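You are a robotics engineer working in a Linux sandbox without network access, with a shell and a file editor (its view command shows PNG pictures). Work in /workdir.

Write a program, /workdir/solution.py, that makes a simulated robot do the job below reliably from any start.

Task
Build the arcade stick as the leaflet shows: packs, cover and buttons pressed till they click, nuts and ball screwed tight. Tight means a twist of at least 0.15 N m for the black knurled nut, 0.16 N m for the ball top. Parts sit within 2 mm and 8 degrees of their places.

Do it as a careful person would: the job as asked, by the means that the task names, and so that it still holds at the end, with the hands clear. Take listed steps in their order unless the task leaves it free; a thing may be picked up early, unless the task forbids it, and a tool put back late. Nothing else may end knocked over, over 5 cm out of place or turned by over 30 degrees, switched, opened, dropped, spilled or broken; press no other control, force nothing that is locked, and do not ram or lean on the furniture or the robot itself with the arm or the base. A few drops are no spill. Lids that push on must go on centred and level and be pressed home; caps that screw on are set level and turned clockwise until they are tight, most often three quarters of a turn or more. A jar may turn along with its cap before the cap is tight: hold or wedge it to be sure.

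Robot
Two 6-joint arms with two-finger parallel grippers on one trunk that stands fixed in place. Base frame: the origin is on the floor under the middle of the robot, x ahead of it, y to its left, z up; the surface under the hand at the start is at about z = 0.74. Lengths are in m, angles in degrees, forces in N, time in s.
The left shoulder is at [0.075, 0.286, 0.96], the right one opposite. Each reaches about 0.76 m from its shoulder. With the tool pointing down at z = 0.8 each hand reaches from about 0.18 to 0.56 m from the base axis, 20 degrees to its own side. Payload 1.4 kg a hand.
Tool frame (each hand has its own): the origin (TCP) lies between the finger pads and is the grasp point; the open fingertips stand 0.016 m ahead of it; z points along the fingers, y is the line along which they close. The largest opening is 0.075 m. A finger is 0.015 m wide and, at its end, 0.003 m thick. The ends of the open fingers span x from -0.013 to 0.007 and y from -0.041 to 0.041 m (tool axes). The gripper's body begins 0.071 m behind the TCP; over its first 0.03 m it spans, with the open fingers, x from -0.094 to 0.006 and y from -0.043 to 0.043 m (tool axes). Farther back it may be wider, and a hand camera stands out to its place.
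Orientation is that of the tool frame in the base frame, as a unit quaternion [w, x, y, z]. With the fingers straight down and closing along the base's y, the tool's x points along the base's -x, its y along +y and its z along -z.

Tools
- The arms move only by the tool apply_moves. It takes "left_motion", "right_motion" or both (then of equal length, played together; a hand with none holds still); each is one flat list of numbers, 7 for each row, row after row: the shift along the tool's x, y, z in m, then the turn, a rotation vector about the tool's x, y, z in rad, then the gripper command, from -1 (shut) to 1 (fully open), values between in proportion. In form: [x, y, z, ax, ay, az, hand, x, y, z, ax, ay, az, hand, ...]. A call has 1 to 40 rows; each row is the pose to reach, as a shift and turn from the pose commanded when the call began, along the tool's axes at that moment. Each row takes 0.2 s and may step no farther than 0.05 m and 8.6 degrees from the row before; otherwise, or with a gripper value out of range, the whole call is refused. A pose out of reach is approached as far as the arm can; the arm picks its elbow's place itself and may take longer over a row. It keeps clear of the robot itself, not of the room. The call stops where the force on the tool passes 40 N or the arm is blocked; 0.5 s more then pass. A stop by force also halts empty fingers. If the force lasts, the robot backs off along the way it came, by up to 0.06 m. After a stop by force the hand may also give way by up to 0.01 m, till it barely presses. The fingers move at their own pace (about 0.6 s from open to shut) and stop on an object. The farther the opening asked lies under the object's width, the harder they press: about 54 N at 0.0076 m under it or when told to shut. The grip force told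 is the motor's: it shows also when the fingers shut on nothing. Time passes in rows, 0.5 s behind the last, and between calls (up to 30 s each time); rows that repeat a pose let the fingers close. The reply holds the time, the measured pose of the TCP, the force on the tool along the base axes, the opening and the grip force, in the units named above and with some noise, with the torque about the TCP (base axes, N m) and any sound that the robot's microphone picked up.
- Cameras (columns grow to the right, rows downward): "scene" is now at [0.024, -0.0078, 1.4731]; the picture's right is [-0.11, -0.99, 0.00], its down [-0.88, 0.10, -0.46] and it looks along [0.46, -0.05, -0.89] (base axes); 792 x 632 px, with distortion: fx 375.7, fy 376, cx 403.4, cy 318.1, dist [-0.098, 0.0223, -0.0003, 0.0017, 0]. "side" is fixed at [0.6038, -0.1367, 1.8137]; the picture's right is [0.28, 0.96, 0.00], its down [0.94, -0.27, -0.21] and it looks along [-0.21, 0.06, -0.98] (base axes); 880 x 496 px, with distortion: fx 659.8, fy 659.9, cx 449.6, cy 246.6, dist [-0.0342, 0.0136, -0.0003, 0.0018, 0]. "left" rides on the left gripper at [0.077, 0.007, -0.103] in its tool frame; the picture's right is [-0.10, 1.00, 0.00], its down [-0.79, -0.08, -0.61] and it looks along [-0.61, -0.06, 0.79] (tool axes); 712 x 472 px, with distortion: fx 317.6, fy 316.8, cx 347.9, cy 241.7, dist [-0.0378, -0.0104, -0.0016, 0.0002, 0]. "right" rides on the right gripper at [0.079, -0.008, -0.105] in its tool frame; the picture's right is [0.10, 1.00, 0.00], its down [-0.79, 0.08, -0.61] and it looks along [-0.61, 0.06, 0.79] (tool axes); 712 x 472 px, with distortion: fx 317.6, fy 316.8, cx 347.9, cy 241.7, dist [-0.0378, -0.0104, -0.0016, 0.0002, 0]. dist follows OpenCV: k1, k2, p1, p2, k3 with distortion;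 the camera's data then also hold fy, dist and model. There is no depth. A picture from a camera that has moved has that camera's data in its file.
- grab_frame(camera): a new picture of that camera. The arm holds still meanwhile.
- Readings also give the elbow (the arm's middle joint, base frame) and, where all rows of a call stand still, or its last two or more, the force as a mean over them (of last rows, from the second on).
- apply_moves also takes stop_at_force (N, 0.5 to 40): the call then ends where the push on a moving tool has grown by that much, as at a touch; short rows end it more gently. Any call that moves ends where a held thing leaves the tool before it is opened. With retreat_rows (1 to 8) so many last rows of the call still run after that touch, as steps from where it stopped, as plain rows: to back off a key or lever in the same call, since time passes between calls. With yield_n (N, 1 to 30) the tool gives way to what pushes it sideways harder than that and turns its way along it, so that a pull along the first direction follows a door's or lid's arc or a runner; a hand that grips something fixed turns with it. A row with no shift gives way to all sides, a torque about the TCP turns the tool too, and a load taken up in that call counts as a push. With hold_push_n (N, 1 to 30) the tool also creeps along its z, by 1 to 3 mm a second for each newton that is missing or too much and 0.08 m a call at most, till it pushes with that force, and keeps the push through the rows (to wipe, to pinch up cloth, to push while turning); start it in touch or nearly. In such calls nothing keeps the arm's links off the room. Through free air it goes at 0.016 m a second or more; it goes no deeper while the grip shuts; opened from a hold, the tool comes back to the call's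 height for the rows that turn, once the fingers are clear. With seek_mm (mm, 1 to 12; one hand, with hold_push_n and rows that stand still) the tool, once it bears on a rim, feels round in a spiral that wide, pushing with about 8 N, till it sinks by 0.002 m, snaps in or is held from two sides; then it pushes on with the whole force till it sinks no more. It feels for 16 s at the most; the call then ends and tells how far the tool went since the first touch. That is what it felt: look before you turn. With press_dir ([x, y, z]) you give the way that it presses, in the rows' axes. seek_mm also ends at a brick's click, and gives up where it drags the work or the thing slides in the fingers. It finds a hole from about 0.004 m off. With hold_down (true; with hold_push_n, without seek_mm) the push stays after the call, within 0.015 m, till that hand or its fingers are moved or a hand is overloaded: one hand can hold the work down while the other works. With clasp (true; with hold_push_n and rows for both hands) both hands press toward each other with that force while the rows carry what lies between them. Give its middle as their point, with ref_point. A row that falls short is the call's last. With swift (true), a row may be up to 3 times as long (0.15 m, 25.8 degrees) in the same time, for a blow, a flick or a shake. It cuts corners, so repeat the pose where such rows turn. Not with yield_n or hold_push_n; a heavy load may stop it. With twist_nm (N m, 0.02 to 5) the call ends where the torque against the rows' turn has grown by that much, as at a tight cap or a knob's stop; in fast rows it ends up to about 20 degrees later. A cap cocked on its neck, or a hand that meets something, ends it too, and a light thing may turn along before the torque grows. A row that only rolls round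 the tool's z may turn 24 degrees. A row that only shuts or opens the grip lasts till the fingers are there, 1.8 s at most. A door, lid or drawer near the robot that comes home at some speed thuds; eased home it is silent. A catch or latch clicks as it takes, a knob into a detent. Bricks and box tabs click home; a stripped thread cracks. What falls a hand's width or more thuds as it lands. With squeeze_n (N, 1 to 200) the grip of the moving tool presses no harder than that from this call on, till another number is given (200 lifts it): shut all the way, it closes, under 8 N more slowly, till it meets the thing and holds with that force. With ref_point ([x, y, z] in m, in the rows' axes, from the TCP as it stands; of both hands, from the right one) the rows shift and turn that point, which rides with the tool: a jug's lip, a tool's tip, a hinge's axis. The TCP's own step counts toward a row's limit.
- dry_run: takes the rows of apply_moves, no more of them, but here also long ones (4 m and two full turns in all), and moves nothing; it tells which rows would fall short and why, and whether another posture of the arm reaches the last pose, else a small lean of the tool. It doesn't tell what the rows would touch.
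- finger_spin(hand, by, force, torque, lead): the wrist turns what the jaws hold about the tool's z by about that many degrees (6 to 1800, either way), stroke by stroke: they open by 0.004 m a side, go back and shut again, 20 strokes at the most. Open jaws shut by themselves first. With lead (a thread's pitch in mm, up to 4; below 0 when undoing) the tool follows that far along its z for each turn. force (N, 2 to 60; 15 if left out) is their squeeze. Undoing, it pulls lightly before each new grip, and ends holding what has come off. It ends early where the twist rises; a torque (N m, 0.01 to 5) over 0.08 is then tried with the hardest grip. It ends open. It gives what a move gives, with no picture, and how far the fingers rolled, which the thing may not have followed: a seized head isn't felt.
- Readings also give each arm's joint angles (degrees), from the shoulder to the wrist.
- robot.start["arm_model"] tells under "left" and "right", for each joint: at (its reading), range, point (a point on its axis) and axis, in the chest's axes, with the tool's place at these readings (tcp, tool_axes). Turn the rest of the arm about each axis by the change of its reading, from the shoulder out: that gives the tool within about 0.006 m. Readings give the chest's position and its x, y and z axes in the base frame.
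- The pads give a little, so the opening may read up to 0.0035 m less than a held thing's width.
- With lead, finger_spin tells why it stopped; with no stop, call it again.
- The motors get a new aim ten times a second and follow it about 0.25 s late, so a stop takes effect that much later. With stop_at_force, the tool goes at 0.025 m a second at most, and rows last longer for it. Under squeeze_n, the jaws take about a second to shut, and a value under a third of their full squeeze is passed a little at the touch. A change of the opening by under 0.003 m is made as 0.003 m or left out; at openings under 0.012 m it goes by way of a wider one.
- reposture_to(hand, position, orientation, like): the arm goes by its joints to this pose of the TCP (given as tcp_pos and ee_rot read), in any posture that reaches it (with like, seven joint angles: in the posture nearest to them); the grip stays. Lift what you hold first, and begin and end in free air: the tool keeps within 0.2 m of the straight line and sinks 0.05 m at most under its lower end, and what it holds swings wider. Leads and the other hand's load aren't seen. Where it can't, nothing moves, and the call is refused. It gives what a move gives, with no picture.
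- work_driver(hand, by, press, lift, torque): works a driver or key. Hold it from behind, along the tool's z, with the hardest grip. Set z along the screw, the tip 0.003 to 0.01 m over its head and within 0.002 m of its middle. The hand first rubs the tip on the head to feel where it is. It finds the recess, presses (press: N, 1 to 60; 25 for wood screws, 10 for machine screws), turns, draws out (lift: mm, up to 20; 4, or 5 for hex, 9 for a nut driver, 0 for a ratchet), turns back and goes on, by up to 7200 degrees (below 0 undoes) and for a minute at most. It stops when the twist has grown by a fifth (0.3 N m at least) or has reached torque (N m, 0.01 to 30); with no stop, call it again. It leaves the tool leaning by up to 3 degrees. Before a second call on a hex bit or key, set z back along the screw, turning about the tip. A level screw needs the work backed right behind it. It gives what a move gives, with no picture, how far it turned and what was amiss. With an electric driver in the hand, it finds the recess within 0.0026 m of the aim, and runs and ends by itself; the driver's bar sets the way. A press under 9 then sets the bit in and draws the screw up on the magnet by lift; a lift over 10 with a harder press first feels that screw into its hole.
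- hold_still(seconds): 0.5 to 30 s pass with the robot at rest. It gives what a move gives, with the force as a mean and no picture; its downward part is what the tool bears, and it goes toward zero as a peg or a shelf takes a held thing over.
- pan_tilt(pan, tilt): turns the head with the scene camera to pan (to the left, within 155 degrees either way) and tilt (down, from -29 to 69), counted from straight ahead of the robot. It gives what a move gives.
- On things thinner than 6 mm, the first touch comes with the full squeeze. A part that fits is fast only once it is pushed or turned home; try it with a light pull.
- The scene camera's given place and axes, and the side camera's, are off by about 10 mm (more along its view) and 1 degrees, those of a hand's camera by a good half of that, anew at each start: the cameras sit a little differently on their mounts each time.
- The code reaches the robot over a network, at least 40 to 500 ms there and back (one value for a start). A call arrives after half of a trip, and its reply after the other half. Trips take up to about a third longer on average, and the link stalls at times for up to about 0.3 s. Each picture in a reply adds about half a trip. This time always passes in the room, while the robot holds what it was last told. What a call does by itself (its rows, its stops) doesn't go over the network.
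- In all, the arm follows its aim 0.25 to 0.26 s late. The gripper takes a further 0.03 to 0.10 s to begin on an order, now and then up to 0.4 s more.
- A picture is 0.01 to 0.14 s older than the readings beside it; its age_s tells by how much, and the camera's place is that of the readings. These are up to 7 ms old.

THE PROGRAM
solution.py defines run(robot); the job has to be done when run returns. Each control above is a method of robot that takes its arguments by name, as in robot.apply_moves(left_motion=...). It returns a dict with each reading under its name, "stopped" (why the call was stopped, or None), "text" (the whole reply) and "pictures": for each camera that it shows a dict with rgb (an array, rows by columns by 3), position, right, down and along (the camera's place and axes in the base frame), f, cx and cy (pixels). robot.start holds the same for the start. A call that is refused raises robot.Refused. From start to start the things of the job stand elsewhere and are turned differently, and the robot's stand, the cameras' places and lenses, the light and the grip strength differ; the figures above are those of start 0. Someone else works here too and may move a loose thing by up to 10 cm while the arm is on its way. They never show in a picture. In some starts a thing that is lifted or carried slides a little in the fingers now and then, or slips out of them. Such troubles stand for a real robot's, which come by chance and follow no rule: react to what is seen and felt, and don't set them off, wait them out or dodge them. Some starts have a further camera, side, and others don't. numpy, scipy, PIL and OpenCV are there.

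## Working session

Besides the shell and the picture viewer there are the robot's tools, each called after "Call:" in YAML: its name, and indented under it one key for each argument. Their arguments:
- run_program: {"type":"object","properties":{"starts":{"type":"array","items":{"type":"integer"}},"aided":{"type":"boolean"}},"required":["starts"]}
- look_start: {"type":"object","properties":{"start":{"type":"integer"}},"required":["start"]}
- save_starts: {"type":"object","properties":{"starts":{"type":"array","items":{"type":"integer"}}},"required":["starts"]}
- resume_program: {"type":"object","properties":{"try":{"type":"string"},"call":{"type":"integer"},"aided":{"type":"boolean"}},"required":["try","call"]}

Start 0 reads:
t: 0.0
left_tcp_pos: [0.2639, 0.0729, 0.9839]
left_ee_rot: [0.004, 0.002, 1.0, -0.002]
left_wrist_force: [1.5, 0.2, 0.2]
left_ft_torque: [-0.02, 0.01, -0.03]
left_gripper_width: 0.075
left_grasp_force: 0.1
left_joint angles: [42.6, 13.6, 0.0, 88.3, 77.6, 90.2, 42.4]
left_elbow: [0.1198, 0.244, 1.2169]
right_tcp_pos: [0.2518, -0.1045, 1.0142]
right_ee_rot: [0.002, -0.002, 1.0, 0.008]
right_wrist_force: [1.1, 0.1, 0.3]
right_ft_torque: [0.01, 0.03, 0.0]
right_gripper_width: 0.075
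right_grasp_force: 0.0
right_joint angles: [39.4, 7.2, 0.0, 89.1, 82.9, 89.4, 39.2]
right_elbow: [0.1011, -0.2661, 1.2221]
chest position: [-0.0001, -0.0, 0.9599]
chest axes: [[1.0, 0.0004, 0.0], [-0.0004, 1.0, 0.0], [0.0, 0.0, 1.0]]
head pan, tilt: [-6.3, 62.7]
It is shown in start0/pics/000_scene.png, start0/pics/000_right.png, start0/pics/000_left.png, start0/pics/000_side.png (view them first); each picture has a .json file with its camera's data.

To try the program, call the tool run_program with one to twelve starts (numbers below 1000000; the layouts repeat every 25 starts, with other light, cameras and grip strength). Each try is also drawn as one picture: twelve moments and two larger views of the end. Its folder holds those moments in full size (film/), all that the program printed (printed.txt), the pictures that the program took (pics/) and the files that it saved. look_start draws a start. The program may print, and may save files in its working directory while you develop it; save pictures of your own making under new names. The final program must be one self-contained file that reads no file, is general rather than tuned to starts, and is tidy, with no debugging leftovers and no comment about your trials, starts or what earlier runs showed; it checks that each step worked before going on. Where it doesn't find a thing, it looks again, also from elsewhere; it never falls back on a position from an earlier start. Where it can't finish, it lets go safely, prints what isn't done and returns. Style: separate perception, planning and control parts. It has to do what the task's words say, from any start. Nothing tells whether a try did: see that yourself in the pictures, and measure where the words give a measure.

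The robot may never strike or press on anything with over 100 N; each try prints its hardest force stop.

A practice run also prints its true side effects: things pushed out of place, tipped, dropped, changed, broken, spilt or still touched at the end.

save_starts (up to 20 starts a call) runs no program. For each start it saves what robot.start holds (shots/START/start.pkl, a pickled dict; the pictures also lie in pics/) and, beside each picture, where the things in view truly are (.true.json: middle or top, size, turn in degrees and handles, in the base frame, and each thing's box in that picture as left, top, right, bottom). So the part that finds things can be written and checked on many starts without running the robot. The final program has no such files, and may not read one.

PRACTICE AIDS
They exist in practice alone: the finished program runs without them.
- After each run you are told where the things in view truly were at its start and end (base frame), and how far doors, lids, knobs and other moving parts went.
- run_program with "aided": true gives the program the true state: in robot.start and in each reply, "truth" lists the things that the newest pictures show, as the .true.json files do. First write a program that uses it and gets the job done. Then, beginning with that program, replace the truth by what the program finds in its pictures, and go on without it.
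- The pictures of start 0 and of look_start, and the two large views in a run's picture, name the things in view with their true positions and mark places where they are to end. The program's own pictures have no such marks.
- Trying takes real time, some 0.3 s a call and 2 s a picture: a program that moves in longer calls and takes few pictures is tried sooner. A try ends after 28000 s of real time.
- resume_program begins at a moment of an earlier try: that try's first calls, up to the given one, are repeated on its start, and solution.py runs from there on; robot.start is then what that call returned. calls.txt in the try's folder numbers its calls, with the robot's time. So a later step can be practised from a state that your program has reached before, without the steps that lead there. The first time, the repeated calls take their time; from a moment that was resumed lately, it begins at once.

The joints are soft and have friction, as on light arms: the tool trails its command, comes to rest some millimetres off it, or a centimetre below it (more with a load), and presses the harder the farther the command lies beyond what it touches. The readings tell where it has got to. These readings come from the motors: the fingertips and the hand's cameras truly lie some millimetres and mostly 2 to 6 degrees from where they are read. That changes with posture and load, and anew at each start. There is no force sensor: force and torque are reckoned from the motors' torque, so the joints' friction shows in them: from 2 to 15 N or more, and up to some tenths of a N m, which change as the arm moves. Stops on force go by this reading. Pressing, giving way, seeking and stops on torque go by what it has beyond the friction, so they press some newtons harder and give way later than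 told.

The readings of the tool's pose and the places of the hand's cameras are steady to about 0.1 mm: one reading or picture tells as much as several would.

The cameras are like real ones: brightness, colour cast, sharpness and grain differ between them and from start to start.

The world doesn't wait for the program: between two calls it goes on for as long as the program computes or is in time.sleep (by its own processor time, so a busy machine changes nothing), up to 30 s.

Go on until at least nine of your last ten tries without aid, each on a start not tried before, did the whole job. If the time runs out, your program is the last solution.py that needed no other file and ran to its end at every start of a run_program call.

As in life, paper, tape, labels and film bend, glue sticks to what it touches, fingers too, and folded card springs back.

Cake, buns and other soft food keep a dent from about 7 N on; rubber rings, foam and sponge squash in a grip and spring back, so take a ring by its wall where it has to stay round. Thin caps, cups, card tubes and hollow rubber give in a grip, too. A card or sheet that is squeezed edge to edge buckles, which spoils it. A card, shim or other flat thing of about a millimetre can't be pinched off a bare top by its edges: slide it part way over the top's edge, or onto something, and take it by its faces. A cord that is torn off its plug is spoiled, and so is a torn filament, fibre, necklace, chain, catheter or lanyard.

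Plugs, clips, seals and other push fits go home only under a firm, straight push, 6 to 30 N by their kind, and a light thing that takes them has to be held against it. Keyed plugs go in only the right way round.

```bash
cd /workdir; ls -laR . | head -50; nproc; free -g; python3 -c "import numpy, scipy, cv2, PIL; print(numpy.__version__, scipy.__version__, cv2.__version__, PIL.__version__)"; python3 --version
```

```text
.:
total 16
drwxr-xr-x  4 agent agent 4096 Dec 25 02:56 .
drwxr-xr-x 22 root  root  4096 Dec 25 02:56 ..
drwxr-xr-x  2 agent agent 4096 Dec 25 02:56 pics
drwxr-xr-x  3 agent agent 4096 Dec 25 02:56 start0

./pics:
total 8
drwxr-xr-x 2 agent agent 4096 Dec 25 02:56 .
drwxr-xr-x 4 agent agent 4096 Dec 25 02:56 ..

./start0:
total 12
drwxr-xr-x 3 agent agent 4096 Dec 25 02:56 .
drwxr-xr-x 4 agent agent 4096 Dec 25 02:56 ..
drwxr-xr-x 2 agent agent 4096 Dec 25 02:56 pics

./start0/pics:
total 2208
drwxr-xr-x 2 agent agent   4096 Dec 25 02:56 .
drwxr-xr-x 3 agent agent   4096 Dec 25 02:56 ..
-rw-r--r-- 1 agent agent    276 Jan  1  1970 000_left.json
-rw-r--r-- 1 agent agent 438644 Jan  1  1970 000_left.png
-rw-r--r-- 1 agent agent    277 Jan  1  1970 000_right.json
-rw-r--r-- 1 agent agent 472925 Jan  1  1970 000_right.png
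-rw-r--r-- 1 agent agent    277 Jan  1  1970 000_scene.json
-rw-r--r-- 1 agent agent 656015 Jan  1  1970 000_scene.png
-rw-r--r-- 1 agent agent    277 Jan  1  1970 000_side.json
-rw-r--r-- 1 agent agent 657409 Jan  1  1970 000_side.png
2
               total        used        free      shared  buff/cache   available
Mem:               3           0           3           0           0           3
Swap:              0           0           0
2.3.5 1.16.1 4.12.0 12.3.0
Python 3.13.15
```

View /workdir/start0/pics/000_scene.png

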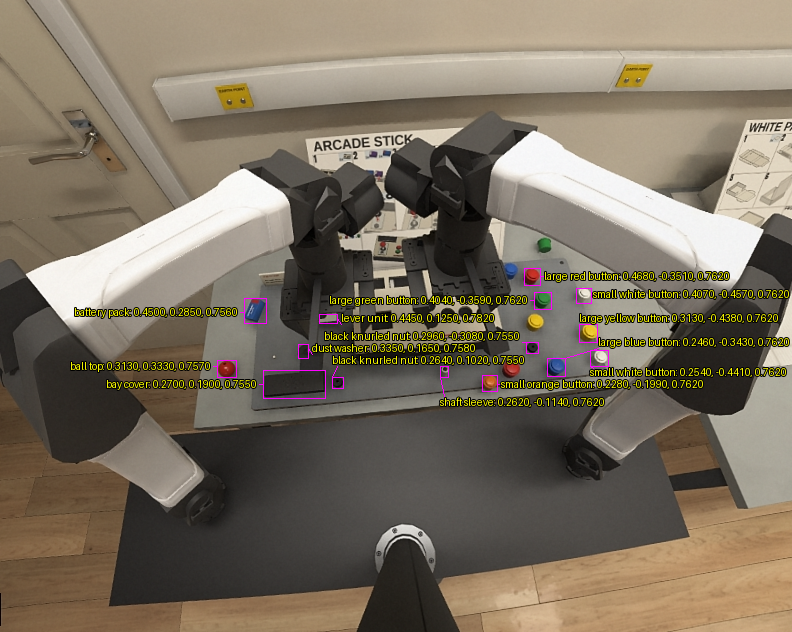

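View /workdir/start0/pics/000_right.png

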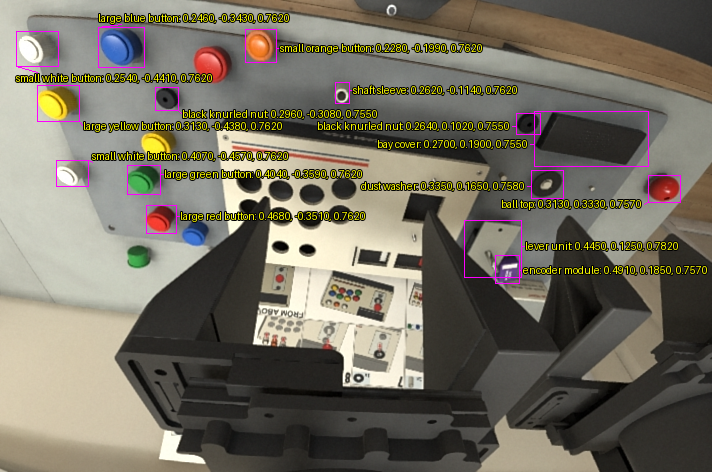

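View /workdir/start0/pics/000_left.png

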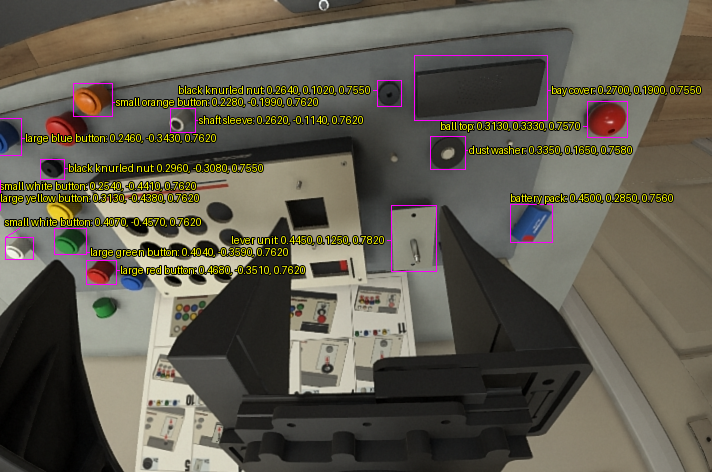

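View /workdir/start0/pics/000_side.png

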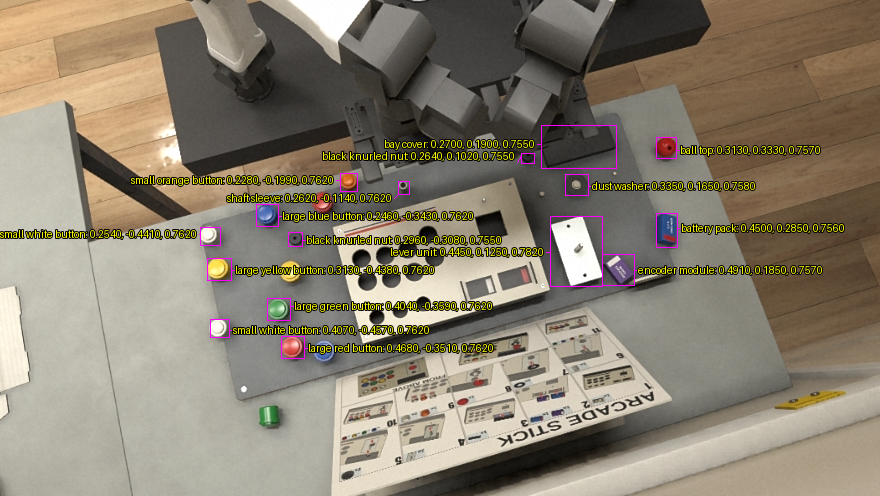

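Call:
save_starts:
  starts: [0,1,2,3,4,5,6,7,8,9,10,11,12]

```text
shots/0: start.pkl, pics/000_scene.true.json, pics/000_right.true.json, pics/000_left.true.json, pics/000_side.true.json
shots/1: start.pkl, pics/000_scene.true.json, pics/000_right.true.json, pics/000_left.true.json, pics/000_side.true.json
shots/2: start.pkl, pics/000_scene.true.json, pics/000_right.true.json, pics/000_left.true.json, pics/000_side.true.json
shots/3: start.pkl, pics/000_scene.true.json, pics/000_right.true.json, pics/000_left.true.json, pics/000_side.true.json
shots/4: start.pkl, pics/000_scene.true.json, pics/000_right.true.json, pics/000_left.true.json, pics/000_side.true.json
shots/5: start.pkl, pics/000_scene.true.json, pics/000_right.true.json, pics/000_left.true.json, pics/000_side.true.json
shots/6: start.pkl, pics/000_scene.true.json, pics/000_right.true.json, pics/000_left.true.json, pics/000_side.true.json
shots/7: start.pkl, pics/000_scene.true.json, pics/000_right.true.json, pics/000_left.true.json, pics/000_side.true.json
shots/8: start.pkl, pics/000_scene.true.json, pics/000_right.true.json, pics/000_left.true.json, pics/000_side.true.json
shots/9: start.pkl, pics/000_scene.true.json, pics/000_right.true.json, pics/000_left.true.json, pics/000_side.true.json
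shots/10: start.pkl, pics/000_scene.true.json, pics/000_right.true.json, pics/000_left.true.json, pics/000_side.true.json
shots/11: start.pkl, pics/000_scene.true.json, pics/000_right.true.json, pics/000_left.true.json, pics/000_side.true.json
shots/12: start.pkl, pics/000_scene.true.json, pics/000_right.true.json, pics/000_left.true.json, pics/000_side.true.json
```

```bash
cd /workdir; cat start0/pics/*.json; ls -R shots | head -40
```

```text
{"position": [0.1868, 0.0821, 1.0861], "right": [0.0998, 0.995, -0.002], "down": [0.782, -0.0771, 0.6185], "along": [0.6152, -0.0633, -0.7858], "f": 317.6, "cx": 347.9, "cy": 241.7, "fy": 316.8, "dist": [-0.0378, -0.0104, -0.0016, 0.0002, 0], "model": "radial", "age_s": 0.02}{"position": [0.1719, -0.1148, 1.1186], "right": [-0.1014, 0.9947, 0.0161], "down": [0.7841, 0.07, 0.6167], "along": [0.6123, 0.0752, -0.7871], "f": 317.6, "cx": 347.9, "cy": 241.7, "fy": 316.8, "dist": [-0.0378, -0.0104, -0.0016, 0.0002, 0], "model": "radial", "age_s": 0.036}{"position": [0.024, -0.0078, 1.4731], "right": [-0.1099, -0.9939, 0.0], "down": [-0.8833, 0.0976, -0.4585], "along": [0.4557, -0.0504, -0.8887], "f": 375.7, "cx": 403.4, "cy": 318.1, "fy": 376.0, "dist": [-0.098, 0.0223, -0.0003, 0.0017, 0], "model": "radial", "age_s": 0.053}{"position": [0.6038, -0.1367, 1.8137], "right": [0.2814, 0.9596, 0.0], "down": [0.9372, -0.2748, -0.2149], "along": [-0.2062, 0.0605, -0.9766], "f": 659.8, "cx": 449.6, "cy": 246.6, "fy": 659.9, "dist": [-0.0342, 0.0136, -0.0003, 0.0018, 0], "model": "radial", "age_s": 0.071}shots:
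0
1
10
11
12
2
3
4
5
6
7
8
9

shots/0:
pics
start.pkl

shots/0/pics:
000_left.json
000_left.png
000_left.true.json
000_right.json
000_right.png
000_right.true.json
000_scene.json
000_scene.png
000_scene.true.json
000_side.json
000_side.png
000_side.true.json

shots/1:
pics
start.pkl

shots/1/pics:
000_left.json
000_left.png
```

```bash
cd /workdir; for c in scene side left right; do echo == $c; cat shots/0/pics/000_$c.true.json; echo; done; python3 -c "
import pickle
s=pickle.load(open('shots/0/start.pkl','rb'))
for k,v in s.items():
    if k=='pictures':
        for c,p in v.items(): print(c,{a:(b if a!='rgb' else b.shape) for a,b in p.items()})
    else: print(k,':',v)
"
```

```text
== scene
{"time_s": 0.0, "things": [{"name": "lever unit", "centre": [0.445, 0.125, 0.782], "size": [0.054, 0.104, 0.069], "yaw": -90.0, "tilt": 0, "foot_top_z": [0.748, 0.817], "box": [319, 314, 337, 323]}, {"name": "shaft sleeve", "centre": [0.262, -0.114, 0.762], "size": [0.014, 0.014, 0.029], "yaw": 94.0, "tilt": 0, "foot_top_z": [0.748, 0.777], "box": [440, 366, 448, 377]}, {"name": "dust washer", "centre": [0.335, 0.165, 0.758], "size": [0.038, 0.038, 0.002], "yaw": -90.0, "tilt": 0, "foot_top_z": [0.757, 0.759], "box": [298, 344, 308, 358]}, {"name": "battery pack", "centre": [0.45, 0.285, 0.756], "size": [0.048, 0.028, 0.018], "yaw": 158.0, "tilt": 20, "foot_top_z": [0.74, 0.772], "box": [244, 298, 266, 323]}, {"name": "encoder module", "centre": [0.491, 0.185, 0.757], "size": [0.042, 0.028, 0.018], "yaw": 19.0, "tilt": 0, "foot_top_z": [0.748, 0.766]}, {"name": "bay cover", "centre": [0.27, 0.19, 0.755], "size": [0.121, 0.042, 0.014], "yaw": -90.0, "tilt": 0, "foot_top_z": [0.748, 0.762], "box": [263, 370, 325, 398]}, {"name": "black knurled nut", "centre": [0.296, -0.308, 0.755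], "size": [0.022, 0.022, 0.014], "yaw": 8.0, "tilt": 0, "foot_top_z": [0.748, 0.762], "box": [526, 342, 538, 353]}, {"name": "black knurled nut", "centre": [0.264, 0.102, 0.755], "size": [0.022, 0.022, 0.014], "yaw": -106.0, "tilt": 0, "foot_top_z": [0.748, 0.762], "box": [332, 377, 343, 388]}, {"name": "ball top", "centre": [0.313, 0.333, 0.757], "size": [0.035, 0.035, 0.033], "yaw": 159.0, "tilt": 155, "foot_top_z": [0.733, 0.78], "box": [217, 360, 236, 377]}, {"name": "small white button", "centre": [0.407, -0.457, 0.762], "size": [0.027, 0.027, 0.029], "yaw": -88.0, "tilt": 0, "foot_top_z": [0.748, 0.777], "box": [576, 288, 591, 303]}, {"name": "small orange button", "centre": [0.228, -0.199, 0.762], "size": [0.027, 0.027, 0.029], "yaw": 93.0, "tilt": 0, "foot_top_z": [0.748, 0.777], "box": [482, 375, 497, 391]}, {"name": "small white button", "centre": [0.254, -0.441, 0.762], "size": [0.027, 0.027, 0.029], "yaw": 30.0, "tilt": 0, "foot_top_z": [0.748, 0.777], "box": [590, 350, 608, 366]}, {"name": "large red button", "centre": [0.468, -0.351, 0.762], "size": [0.033, 0.033, 0.029], "yaw": 3.0, "tilt": 0, "foot_top_z": [0.748, 0.777], "box": [524, 268, 540, 285]}, {"name": "large yellow button", "centre": [0.313, -0.438, 0.762], "size": [0.033, 0.033, 0.029], "yaw": 146.0, "tilt": 0, "foot_top_z": [0.748, 0.777], "box": [579, 324, 597, 342]}, {"name": "large green button", "centre": [0.404, -0.359, 0.762], "size": [0.033, 0.033, 0.029], "yaw": 173.0, "tilt": 0, "foot_top_z": [0.748, 0.777], "box": [534, 292, 551, 309]}, {"name": "large blue button", "centre": [0.246, -0.343, 0.762], "size": [0.033, 0.033, 0.029], "yaw": 140.0, "tilt": 0, "foot_top_z": [0.748, 0.777], "box": [547, 358, 565, 376]}]}
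== side
{"time_s": 0.0, "things": [{"name": "lever unit", "centre": [0.445, 0.125, 0.782], "size": [0.054, 0.104, 0.069], "yaw": -90.0, "tilt": 0, "foot_top_z": [0.748, 0.817], "box": [550, 216, 602, 286]}, {"name": "shaft sleeve", "centre": [0.262, -0.114, 0.762], "size": [0.014, 0.014, 0.029], "yaw": 94.0, "tilt": 0, "foot_top_z": [0.748, 0.777], "box": [398, 181, 409, 194]}, {"name": "dust washer", "centre": [0.335, 0.165, 0.758], "size": [0.038, 0.038, 0.002], "yaw": -90.0, "tilt": 0, "foot_top_z": [0.757, 0.759], "box": [565, 174, 588, 195]}, {"name": "battery pack", "centre": [0.45, 0.285, 0.756], "size": [0.048, 0.028, 0.018], "yaw": 158.0, "tilt": 20, "foot_top_z": [0.74, 0.772], "box": [656, 213, 677, 247]}, {"name": "encoder module", "centre": [0.491, 0.185, 0.757], "size": [0.042, 0.028, 0.018], "yaw": 19.0, "tilt": 0, "foot_top_z": [0.748, 0.766], "box": [602, 254, 634, 285]}, {"name": "bay cover", "centre": [0.27, 0.19, 0.755], "size": [0.121, 0.042, 0.014], "yaw": -90.0, "tilt": 0, "foot_top_z": [0.748, 0.762], "box": [541, 125, 616, 168]}, {"name": "black knurled nut", "centre": [0.296, -0.308, 0.755], "size": [0.022, 0.022, 0.014], "yaw": 8.0, "tilt": 0, "foot_top_z": [0.748, 0.762], "box": [288, 232, 302, 246]}, {"name": "black knurled nut", "centre": [0.264, 0.102, 0.755], "size": [0.022, 0.022, 0.014], "yaw": -106.0, "tilt": 0, "foot_top_z": [0.748, 0.762], "box": [521, 153, 534, 163]}, {"name": "ball top", "centre": [0.313, 0.333, 0.757], "size": [0.035, 0.035, 0.033], "yaw": 159.0, "tilt": 155, "foot_top_z": [0.733, 0.78], "box": [656, 137, 676, 158]}, {"name": "small white button", "centre": [0.407, -0.457, 0.762], "size": [0.027, 0.027, 0.029], "yaw": -88.0, "tilt": 0, "foot_top_z": [0.748, 0.777], "box": [210, 319, 229, 337]}, {"name": "small orange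 button", "centre": [0.228, -0.199, 0.762], "size": [0.027, 0.027, 0.029], "yaw": 93.0, "tilt": 0, "foot_top_z": [0.748, 0.777], "box": [340, 173, 357, 191]}, {"name": "small white button", "centre": [0.254, -0.441, 0.762], "size": [0.027, 0.027, 0.029], "yaw": 30.0, "tilt": 0, "foot_top_z": [0.748, 0.777], "box": [200, 227, 220, 245]}, {"name": "large red button", "centre": [0.468, -0.351, 0.762], "size": [0.033, 0.033, 0.029], "yaw": 3.0, "tilt": 0, "foot_top_z": [0.748, 0.777], "box": [281, 336, 304, 358]}, {"name": "large yellow button", "centre": [0.313, -0.438, 0.762], "size": [0.033, 0.033, 0.029], "yaw": 146.0, "tilt": 0, "foot_top_z": [0.748, 0.777], "box": [207, 258, 231, 280]}, {"name": "large green button", "centre": [0.404, -0.359, 0.762], "size": [0.033, 0.033, 0.029], "yaw": 173.0, "tilt": 0, "foot_top_z": [0.748, 0.777], "box": [267, 298, 290, 320]}, {"name": "large blue button", "centre": [0.246, -0.343, 0.762], "size": [0.033, 0.033, 0.029], "yaw": 140.0, "tilt": 0, "foot_top_z": [0.748, 0.777], "box": [256, 204, 278, 226]}]}
== left
{"time_s": 0.0, "things": [{"name": "lever unit", "centre": [0.445, 0.125, 0.782], "size": [0.054, 0.104, 0.069], "yaw": -90.0, "tilt": 0, "foot_top_z": [0.748, 0.817], "box": [391, 205, 436, 271]}, {"name": "shaft sleeve", "centre": [0.262, -0.114, 0.762], "size": [0.014, 0.014, 0.029], "yaw": 94.0, "tilt": 0, "foot_top_z": [0.748, 0.777], "box": [170, 108, 195, 132]}, {"name": "dust washer", "centre": [0.335, 0.165, 0.758], "size": [0.038, 0.038, 0.002], "yaw": -90.0, "tilt": 0, "foot_top_z": [0.757, 0.759], "box": [430, 136, 465, 169]}, {"name": "battery pack", "centre": [0.45, 0.285, 0.756], "size": [0.048, 0.028, 0.018], "yaw": 158.0, "tilt": 20, "foot_top_z": [0.74, 0.772], "box": [510, 204, 552, 242]}, {"name": "encoder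 module", "centre": [0.491, 0.185, 0.757], "size": [0.042, 0.028, 0.018], "yaw": 19.0, "tilt": 0, "foot_top_z": [0.748, 0.766]}, {"name": "bay cover", "centre": [0.27, 0.19, 0.755], "size": [0.121, 0.042, 0.014], "yaw": -90.0, "tilt": 0, "foot_top_z": [0.748, 0.762], "box": [414, 55, 547, 120]}, {"name": "black knurled nut", "centre": [0.296, -0.308, 0.755], "size": [0.022, 0.022, 0.014], "yaw": 8.0, "tilt": 0, "foot_top_z": [0.748, 0.762], "box": [40, 159, 64, 179]}, {"name": "black knurled nut", "centre": [0.264, 0.102, 0.755], "size": [0.022, 0.022, 0.014], "yaw": -106.0, "tilt": 0, "foot_top_z": [0.748, 0.762], "box": [377, 80, 401, 106]}, {"name": "ball top", "centre": [0.313, 0.333, 0.757], "size": [0.035, 0.035, 0.033], "yaw": 159.0, "tilt": 155, "foot_top_z": [0.733, 0.78], "box": [587, 101, 627, 137]}, {"name": "small white button", "centre": [0.407, -0.457, 0.762], "size": [0.027, 0.027, 0.029], "yaw": -88.0, "tilt": 0, "foot_top_z": [0.748, 0.777], "box": [5, 237, 33, 259]}, {"name": "small orange button", "centre": [0.228, -0.199, 0.762], "size": [0.027, 0.027, 0.029], "yaw": 93.0, "tilt": 0, "foot_top_z": [0.748, 0.777], "box": [73, 83, 112, 116]}, {"name": "small white button", "centre": [0.254, -0.441, 0.762], "size": [0.027, 0.027, 0.029], "yaw": 30.0, "tilt": 0, "foot_top_z": [0.748, 0.777], "box": [-48, 142, -32, 170]}, {"name": "large red button", "centre": [0.468, -0.351, 0.762], "size": [0.033, 0.033, 0.029], "yaw": 3.0, "tilt": 0, "foot_top_z": [0.748, 0.777], "box": [86, 260, 116, 284]}, {"name": "large yellow button", "centre": [0.313, -0.438, 0.762], "size": [0.033, 0.033, 0.029], "yaw": 146.0, "tilt": 0, "foot_top_z": [0.748, 0.777], "box": [-34, 180, 0, 210]}, {"name": "large green button", "centre": [0.404, -0.359, 0.762], "size": [0.033, 0.033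, 0.029], "yaw": 173.0, "tilt": 0, "foot_top_z": [0.748, 0.777], "box": [54, 228, 86, 254]}, {"name": "large blue button", "centre": [0.246, -0.343, 0.762], "size": [0.033, 0.033, 0.029], "yaw": 140.0, "tilt": 0, "foot_top_z": [0.748, 0.777], "box": [-22, 118, 21, 155]}]}
== right
{"time_s": 0.0, "things": [{"name": "lever unit", "centre": [0.445, 0.125, 0.782], "size": [0.054, 0.104, 0.069], "yaw": -90.0, "tilt": 0, "foot_top_z": [0.748, 0.817], "box": [464, 220, 521, 277]}, {"name": "shaft sleeve", "centre": [0.262, -0.114, 0.762], "size": [0.014, 0.014, 0.029], "yaw": 94.0, "tilt": 0, "foot_top_z": [0.748, 0.777], "box": [335, 82, 349, 103]}, {"name": "dust washer", "centre": [0.335, 0.165, 0.758], "size": [0.038, 0.038, 0.002], "yaw": -90.0, "tilt": 0, "foot_top_z": [0.757, 0.759], "box": [531, 170, 563, 198]}, {"name": "battery pack", "centre": [0.45, 0.285, 0.756], "size": [0.048, 0.028, 0.018], "yaw": 158.0, "tilt": 20, "foot_top_z": [0.74, 0.772]}, {"name": "encoder module", "centre": [0.491, 0.185, 0.757], "size": [0.042, 0.028, 0.018], "yaw": 19.0, "tilt": 0, "foot_top_z": [0.748, 0.766], "box": [495, 255, 519, 283]}, {"name": "bay cover", "centre": [0.27, 0.19, 0.755], "size": [0.121, 0.042, 0.014], "yaw": -90.0, "tilt": 0, "foot_top_z": [0.748, 0.762], "box": [534, 111, 648, 166]}, {"name": "black knurled nut", "centre": [0.296, -0.308, 0.755], "size": [0.022, 0.022, 0.014], "yaw": 8.0, "tilt": 0, "foot_top_z": [0.748, 0.762], "box": [155, 87, 178, 110]}, {"name": "black knurled nut", "centre": [0.264, 0.102, 0.755], "size": [0.022, 0.022, 0.014], "yaw": -106.0, "tilt": 0, "foot_top_z": [0.748, 0.762], "box": [516, 113, 540, 134]}, {"name": "ball top", "centre": [0.313, 0.333, 0.757], "size": [0.035, 0.035, 0.033], "yaw": 159.0, "tilt": 155, "foot_top_z": [0.733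, 0.78], "box": [648, 175, 680, 202]}, {"name": "small white button", "centre": [0.407, -0.457, 0.762], "size": [0.027, 0.027, 0.029], "yaw": -88.0, "tilt": 0, "foot_top_z": [0.748, 0.777], "box": [56, 160, 88, 186]}, {"name": "small orange button", "centre": [0.228, -0.199, 0.762], "size": [0.027, 0.027, 0.029], "yaw": 93.0, "tilt": 0, "foot_top_z": [0.748, 0.777], "box": [245, 29, 276, 62]}, {"name": "small white button", "centre": [0.254, -0.441, 0.762], "size": [0.027, 0.027, 0.029], "yaw": 30.0, "tilt": 0, "foot_top_z": [0.748, 0.777], "box": [16, 31, 58, 66]}, {"name": "large red button", "centre": [0.468, -0.351, 0.762], "size": [0.033, 0.033, 0.029], "yaw": 3.0, "tilt": 0, "foot_top_z": [0.748, 0.777], "box": [146, 205, 176, 233]}, {"name": "large yellow button", "centre": [0.313, -0.438, 0.762], "size": [0.033, 0.033, 0.029], "yaw": 146.0, "tilt": 0, "foot_top_z": [0.748, 0.777], "box": [37, 85, 79, 121]}, {"name": "large green button", "centre": [0.404, -0.359, 0.762], "size": [0.033, 0.033, 0.029], "yaw": 173.0, "tilt": 0, "foot_top_z": [0.748, 0.777], "box": [127, 165, 160, 194]}, {"name": "large blue button", "centre": [0.246, -0.343, 0.762], "size": [0.033, 0.033, 0.029], "yaw": 140.0, "tilt": 0, "foot_top_z": [0.748, 0.777], "box": [98, 27, 144, 67]}]}
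stopped : None
text : t: 0.0
left_tcp_pos: [0.2639, 0.0729, 0.9839]
left_ee_rot: [0.004, 0.002, 1.0, -0.002]
left_wrist_force: [1.5, 0.2, 0.2]
left_ft_torque: [-0.02, 0.01, -0.03]
left_gripper_width: 0.075
left_grasp_force: 0.1
left_joint angles: [42.6, 13.6, 0.0, 88.3, 77.6, 90.2, 42.4]
left_elbow: [0.1198, 0.244, 1.2169]
right_tcp_pos: [0.2518, -0.1045, 1.0142]
right_ee_rot: [0.002, -0.002, 1.0, 0.008]
right_wrist_force: [1.1, 0.1, 0.3]
right_ft_torque: [0.01, 0.03, 0.0]
right_gripper_width: 0.075
right_grasp_force: 0.0
right_joint angles: [39.4, 7.2, 0.0, 89.1, 82.9, 89.4, 39.2]
right_elbow: [0.1011, -0.2661, 1.2221]
chest position: [-0.0001, -0.0, 0.9599]
chest axes: [[1.0, 0.0004, 0.0], [-0.0004, 1.0, 0.0], [0.0, 0.0, 1.0]]
head pan, tilt: [-6.3, 62.7]
t : 0.0
left_tcp_pos : [0.2639, 0.0729, 0.9839]
left_ee_rot : [0.004, 0.002, 1.0, -0.002]
left_wrist_force : [1.5, 0.2, 0.2]
left_ft_torque : [-0.02, 0.01, -0.03]
left_gripper_width : 0.075
left_grasp_force : 0.1
left_joint angles : [42.6, 13.6, 0.0, 88.3, 77.6, 90.2, 42.4]
left_elbow : [0.1198, 0.244, 1.2169]
right_tcp_pos : [0.2518, -0.1045, 1.0142]
right_ee_rot : [0.002, -0.002, 1.0, 0.008]
right_wrist_force : [1.1, 0.1, 0.3]
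right_ft_torque : [0.01, 0.03, 0.0]
right_gripper_width : 0.075
right_grasp_force : 0.0
right_joint angles : [39.4, 7.2, 0.0, 89.1, 82.9, 89.4, 39.2]
right_elbow : [0.1011, -0.2661, 1.2221]
chest position : [-0.0001, -0.0, 0.9599]
chest axes : [[1.0, 0.0004, 0.0], [-0.0004, 1.0, 0.0], [0.0, 0.0, 1.0]]
head pan, tilt : [-6.3, 62.7]
scene {'position': array([ 0.024 , -0.0078,  1.4731]), 'right': array([-0.1099, -0.9939,  0.    ]), 'down': array([-0.8833,  0.0976, -0.4585]), 'along': array([ 0.4557, -0.0504, -0.8887]), 'f': 375.7, 'cx': 403.4, 'cy': 318.1, 'fy': 376.0, 'dist': array([-0.098 ,  0.0223, -0.0003,  0.0017,  0.    ]), 'model': 'radial', 'age_s': 0.053, 'rgb': (632, 792, 3)}
right {'position': array([ 0.1719, -0.1148,  1.1186]), 'right': array([-0.1014,  0.9947,  0.0161]), 'down': array([0.7841, 0.07  , 0.6167]), 'along': array([ 0.6123,  0.0752, -0.7871]), 'f': 317.6, 'cx': 347.9, 'cy': 241.7, 'fy': 316.8, 'dist': array([-0.0378, -0.0104, -0.0016,  0.0002,  0.    ]), 'model': 'radial', 'age_s': 0.036, 'rgb': (472, 712, 3)}
left {'position': array([0.1868, 0.0821, 1.0861]), 'right': array([ 0.0998,  0.995 , -0.002 ]), 'down': array([ 0.782 , -0.0771,  0.6185]), 'along': array([ 0.6152, -0.0633, -0.7858]), 'f': 317.6, 'cx': 347.9, 'cy': 241.7, 'fy': 316.8, 'dist': array([-0.0378, -0.0104, -0.0016,  0.0002,  0.    ]), 'model': 'radial', 'age_s': 0.02, 'rgb': (472, 712, 3)}
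side {'position': array([ 0.6038, -0.1367,  1.8137]), 'right': array([0.2814, 0.9596, 0.    ]), 'down': array([ 0.9372, -0.2748, -0.2149]), 'along': array([-0.2062,  0.0605, -0.9766]), 'f': 659.8, 'cx': 449.6, 'cy': 246.6, 'fy': 659.9, 'dist': array([-0.0342,  0.0136, -0.0003,  0.0018,  0.    ]), 'model': 'radial', 'age_s': 0.071, 'rgb': (496, 880, 3)}
arm_model : {'left': {'at': [42.62, 13.64, 0.0, 88.3, 77.61, 90.19, 42.4], 'range': [[-148.0, 173.0], [-88.0, 118.0], [0.0, 0.0], [2.0, 175.0], [-88.0, 88.0], [2.0, 178.0], [-118.0, 118.0]], 'point': [[0.06, 0.3, -0.0409], [0.0747, 0.2864, 0.0], [0.0747, 0.2864, 0.0], [0.1205, 0.2443, 0.2566], [0.3061, 0.0736, 0.2646], [0.3356, 0.0465, 0.1909], [0.3068, 0.0731, 0.1553]], 'axis': [[0.0, 0.0, -1.0], [0.6771, 0.7359, 0.0], [0.0, 0.0, 0.0], [0.6771, 0.7359, 0.0], [0.6771, 0.7359, 0.0], [0.7359, -0.6771, 0.0078], [-0.008, 0.0029, 1.0]], 'slides': [False, False, False, False, False, False, False], 'tcp': [0.2638, 0.0729, 0.0239], 'tool_axes': [[-1.0, 0.0038, -0.008], [0.0038, 1.0, -0.0028], [0.008, -0.0029, -1.0]]}, 'right': {'at': [39.35, 7.19, 0.0, 89.12, 82.92, 89.42, 39.22], 'range': [[-148.0, 173.0], [-88.0, 118.0], [0.0, 0.0], [2.0, 175.0], [-88.0, 88.0], [2.0, 178.0], [-118.0, 118.0]], 'point': [[0.06, -0.3, -0.0409], [0.0754, -0.2873, 0.0], [0.0754, -0.2873, 0.0], [0.101, -0.2663, 0.2619], [0.2944, -0.1078, 0.2946], [0.3257, -0.0821, 0.2211], [0.2953, -0.1066, 0.1853]], 'axis': [[0.0, 0.0, 1.0], [-0.6341, 0.7733, 0.0], [0.0, 0.0, 0.0], [-0.6341, 0.7733, 0.0], [-0.6341, 0.7733, 0.0], [-0.7732, -0.634, -0.0133], [0.0039, 0.0162, -0.9999]], 'slides': [False, False, False, False, False, False, False], 'tcp': [0.2518, -0.1046, 0.0542], 'tool_axes': [[-1.0, -0.0023, -0.004], [-0.0024, 0.9999, 0.0162], [0.0039, 0.0162, -0.9999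]]}}
```

View /workdir/shots/0/pics/000_side.png

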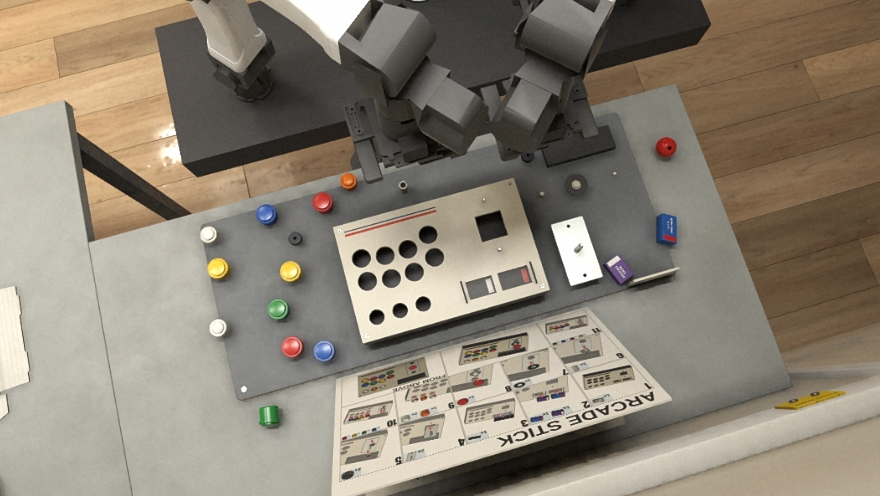

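```bash
cd /workdir; mkdir -p v; python3 -c "
import cv2, numpy as np
for name,rng in (('a',range(1,5)),('b',range(5,9)),('c',range(9,13))):
    ims=[cv2.imread(f'shots/{i}/pics/000_side.png') for i in rng]
    print([im.shape for im in ims])
    ims=[cv2.resize(im,(880,496)) for im in ims]
    cv2.imwrite(f'v/side_{name}.png',np.vstack([np.hstack(ims[:2]),np.hstack(ims[2:])]))
"
```

```text
[(496, 880, 3), (496, 880, 3), (496, 880, 3), (496, 880, 3)]
[(496, 880, 3), (496, 880, 3), (496, 880, 3), (496, 880, 3)]
[(496, 880, 3), (496, 880, 3), (496, 880, 3), (496, 880, 3)]
```

View /workdir/v/side_a.png

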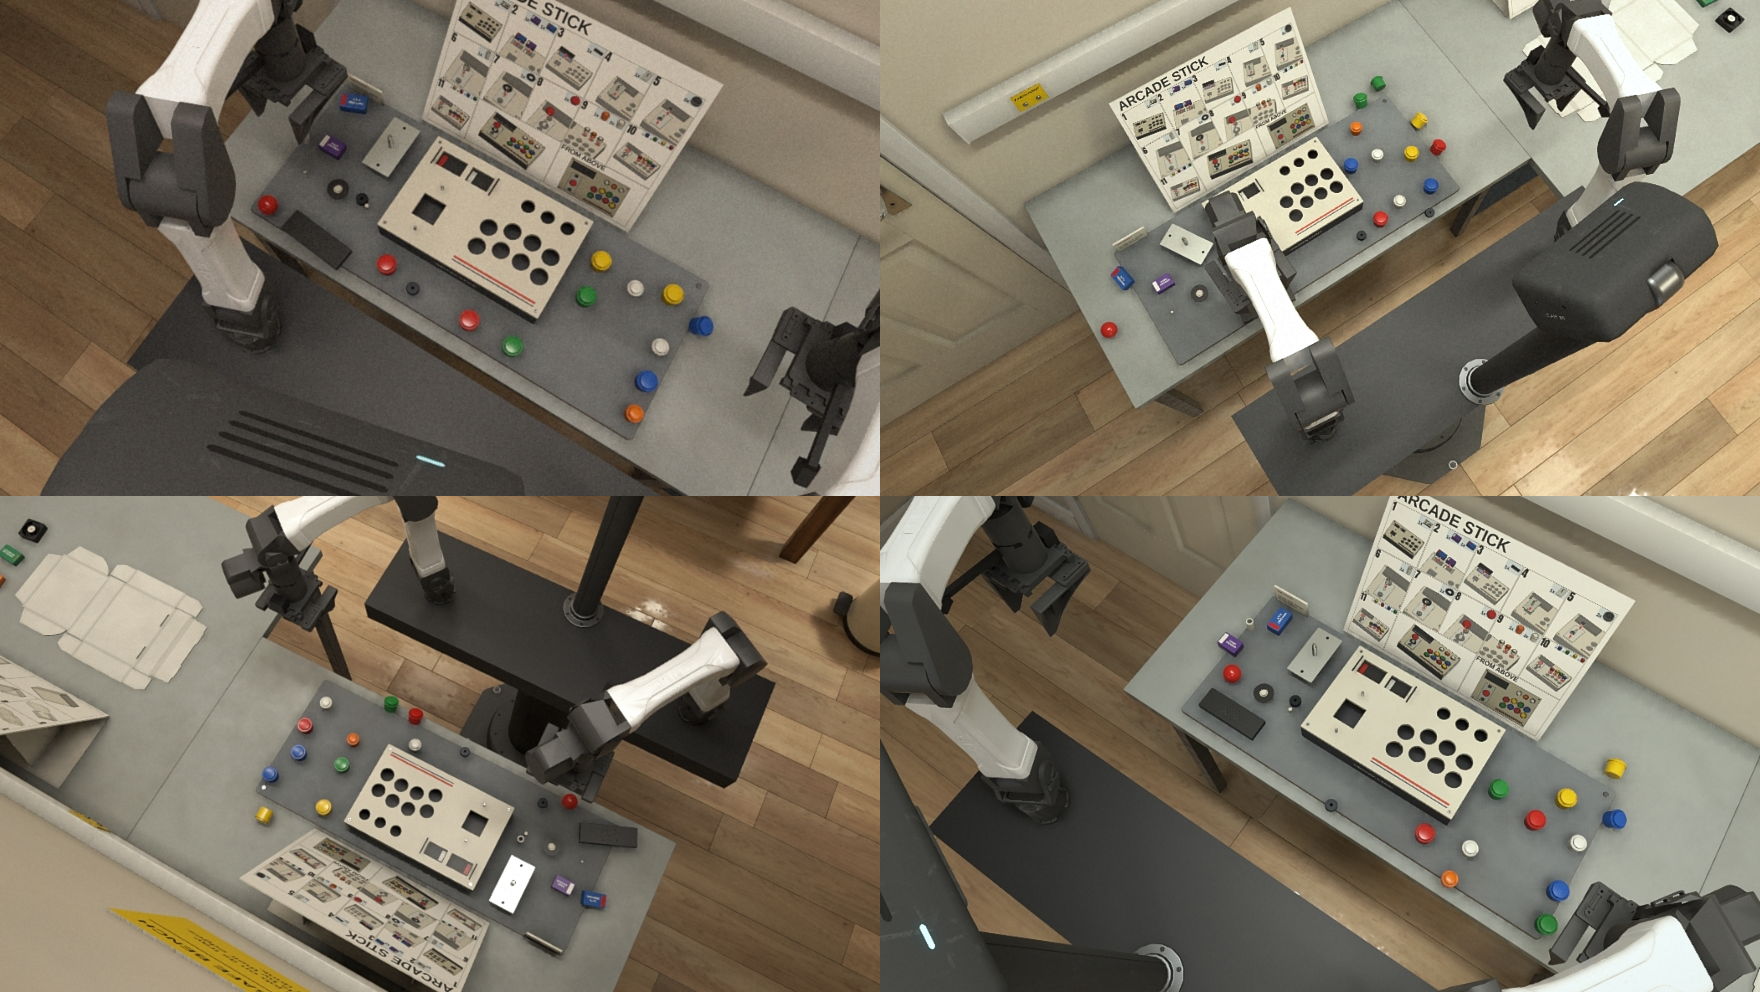

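Call:
save_starts:
  starts: [13,14,15,16,17,18,19,20,21,22,23,24]

```text
shots/13: start.pkl, pics/000_scene.true.json, pics/000_right.true.json, pics/000_left.true.json, pics/000_side.true.json
shots/14: start.pkl, pics/000_scene.true.json, pics/000_right.true.json, pics/000_left.true.json, pics/000_side.true.json
shots/15: start.pkl, pics/000_scene.true.json, pics/000_right.true.json, pics/000_left.true.json, pics/000_side.true.json
shots/16: start.pkl, pics/000_scene.true.json, pics/000_right.true.json, pics/000_left.true.json, pics/000_side.true.json
shots/17: start.pkl, pics/000_scene.true.json, pics/000_right.true.json, pics/000_left.true.json, pics/000_side.true.json
shots/18: start.pkl, pics/000_scene.true.json, pics/000_right.true.json, pics/000_left.true.json, pics/000_side.true.json
shots/19: start.pkl, pics/000_scene.true.json, pics/000_right.true.json, pics/000_left.true.json, pics/000_side.true.json
shots/20: start.pkl, pics/000_scene.true.json, pics/000_right.true.json, pics/000_left.true.json, pics/000_side.true.json
shots/21: start.pkl, pics/000_scene.true.json, pics/000_right.true.json, pics/000_left.true.json, pics/000_side.true.json
shots/22: start.pkl, pics/000_scene.true.json, pics/000_right.true.json, pics/000_left.true.json, pics/000_side.true.json
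shots/23: start.pkl, pics/000_scene.true.json, pics/000_right.true.json, pics/000_left.true.json, pics/000_side.true.json
shots/24: start.pkl, pics/000_scene.true.json, pics/000_right.true.json, pics/000_left.true.json, pics/000_side.true.json
```

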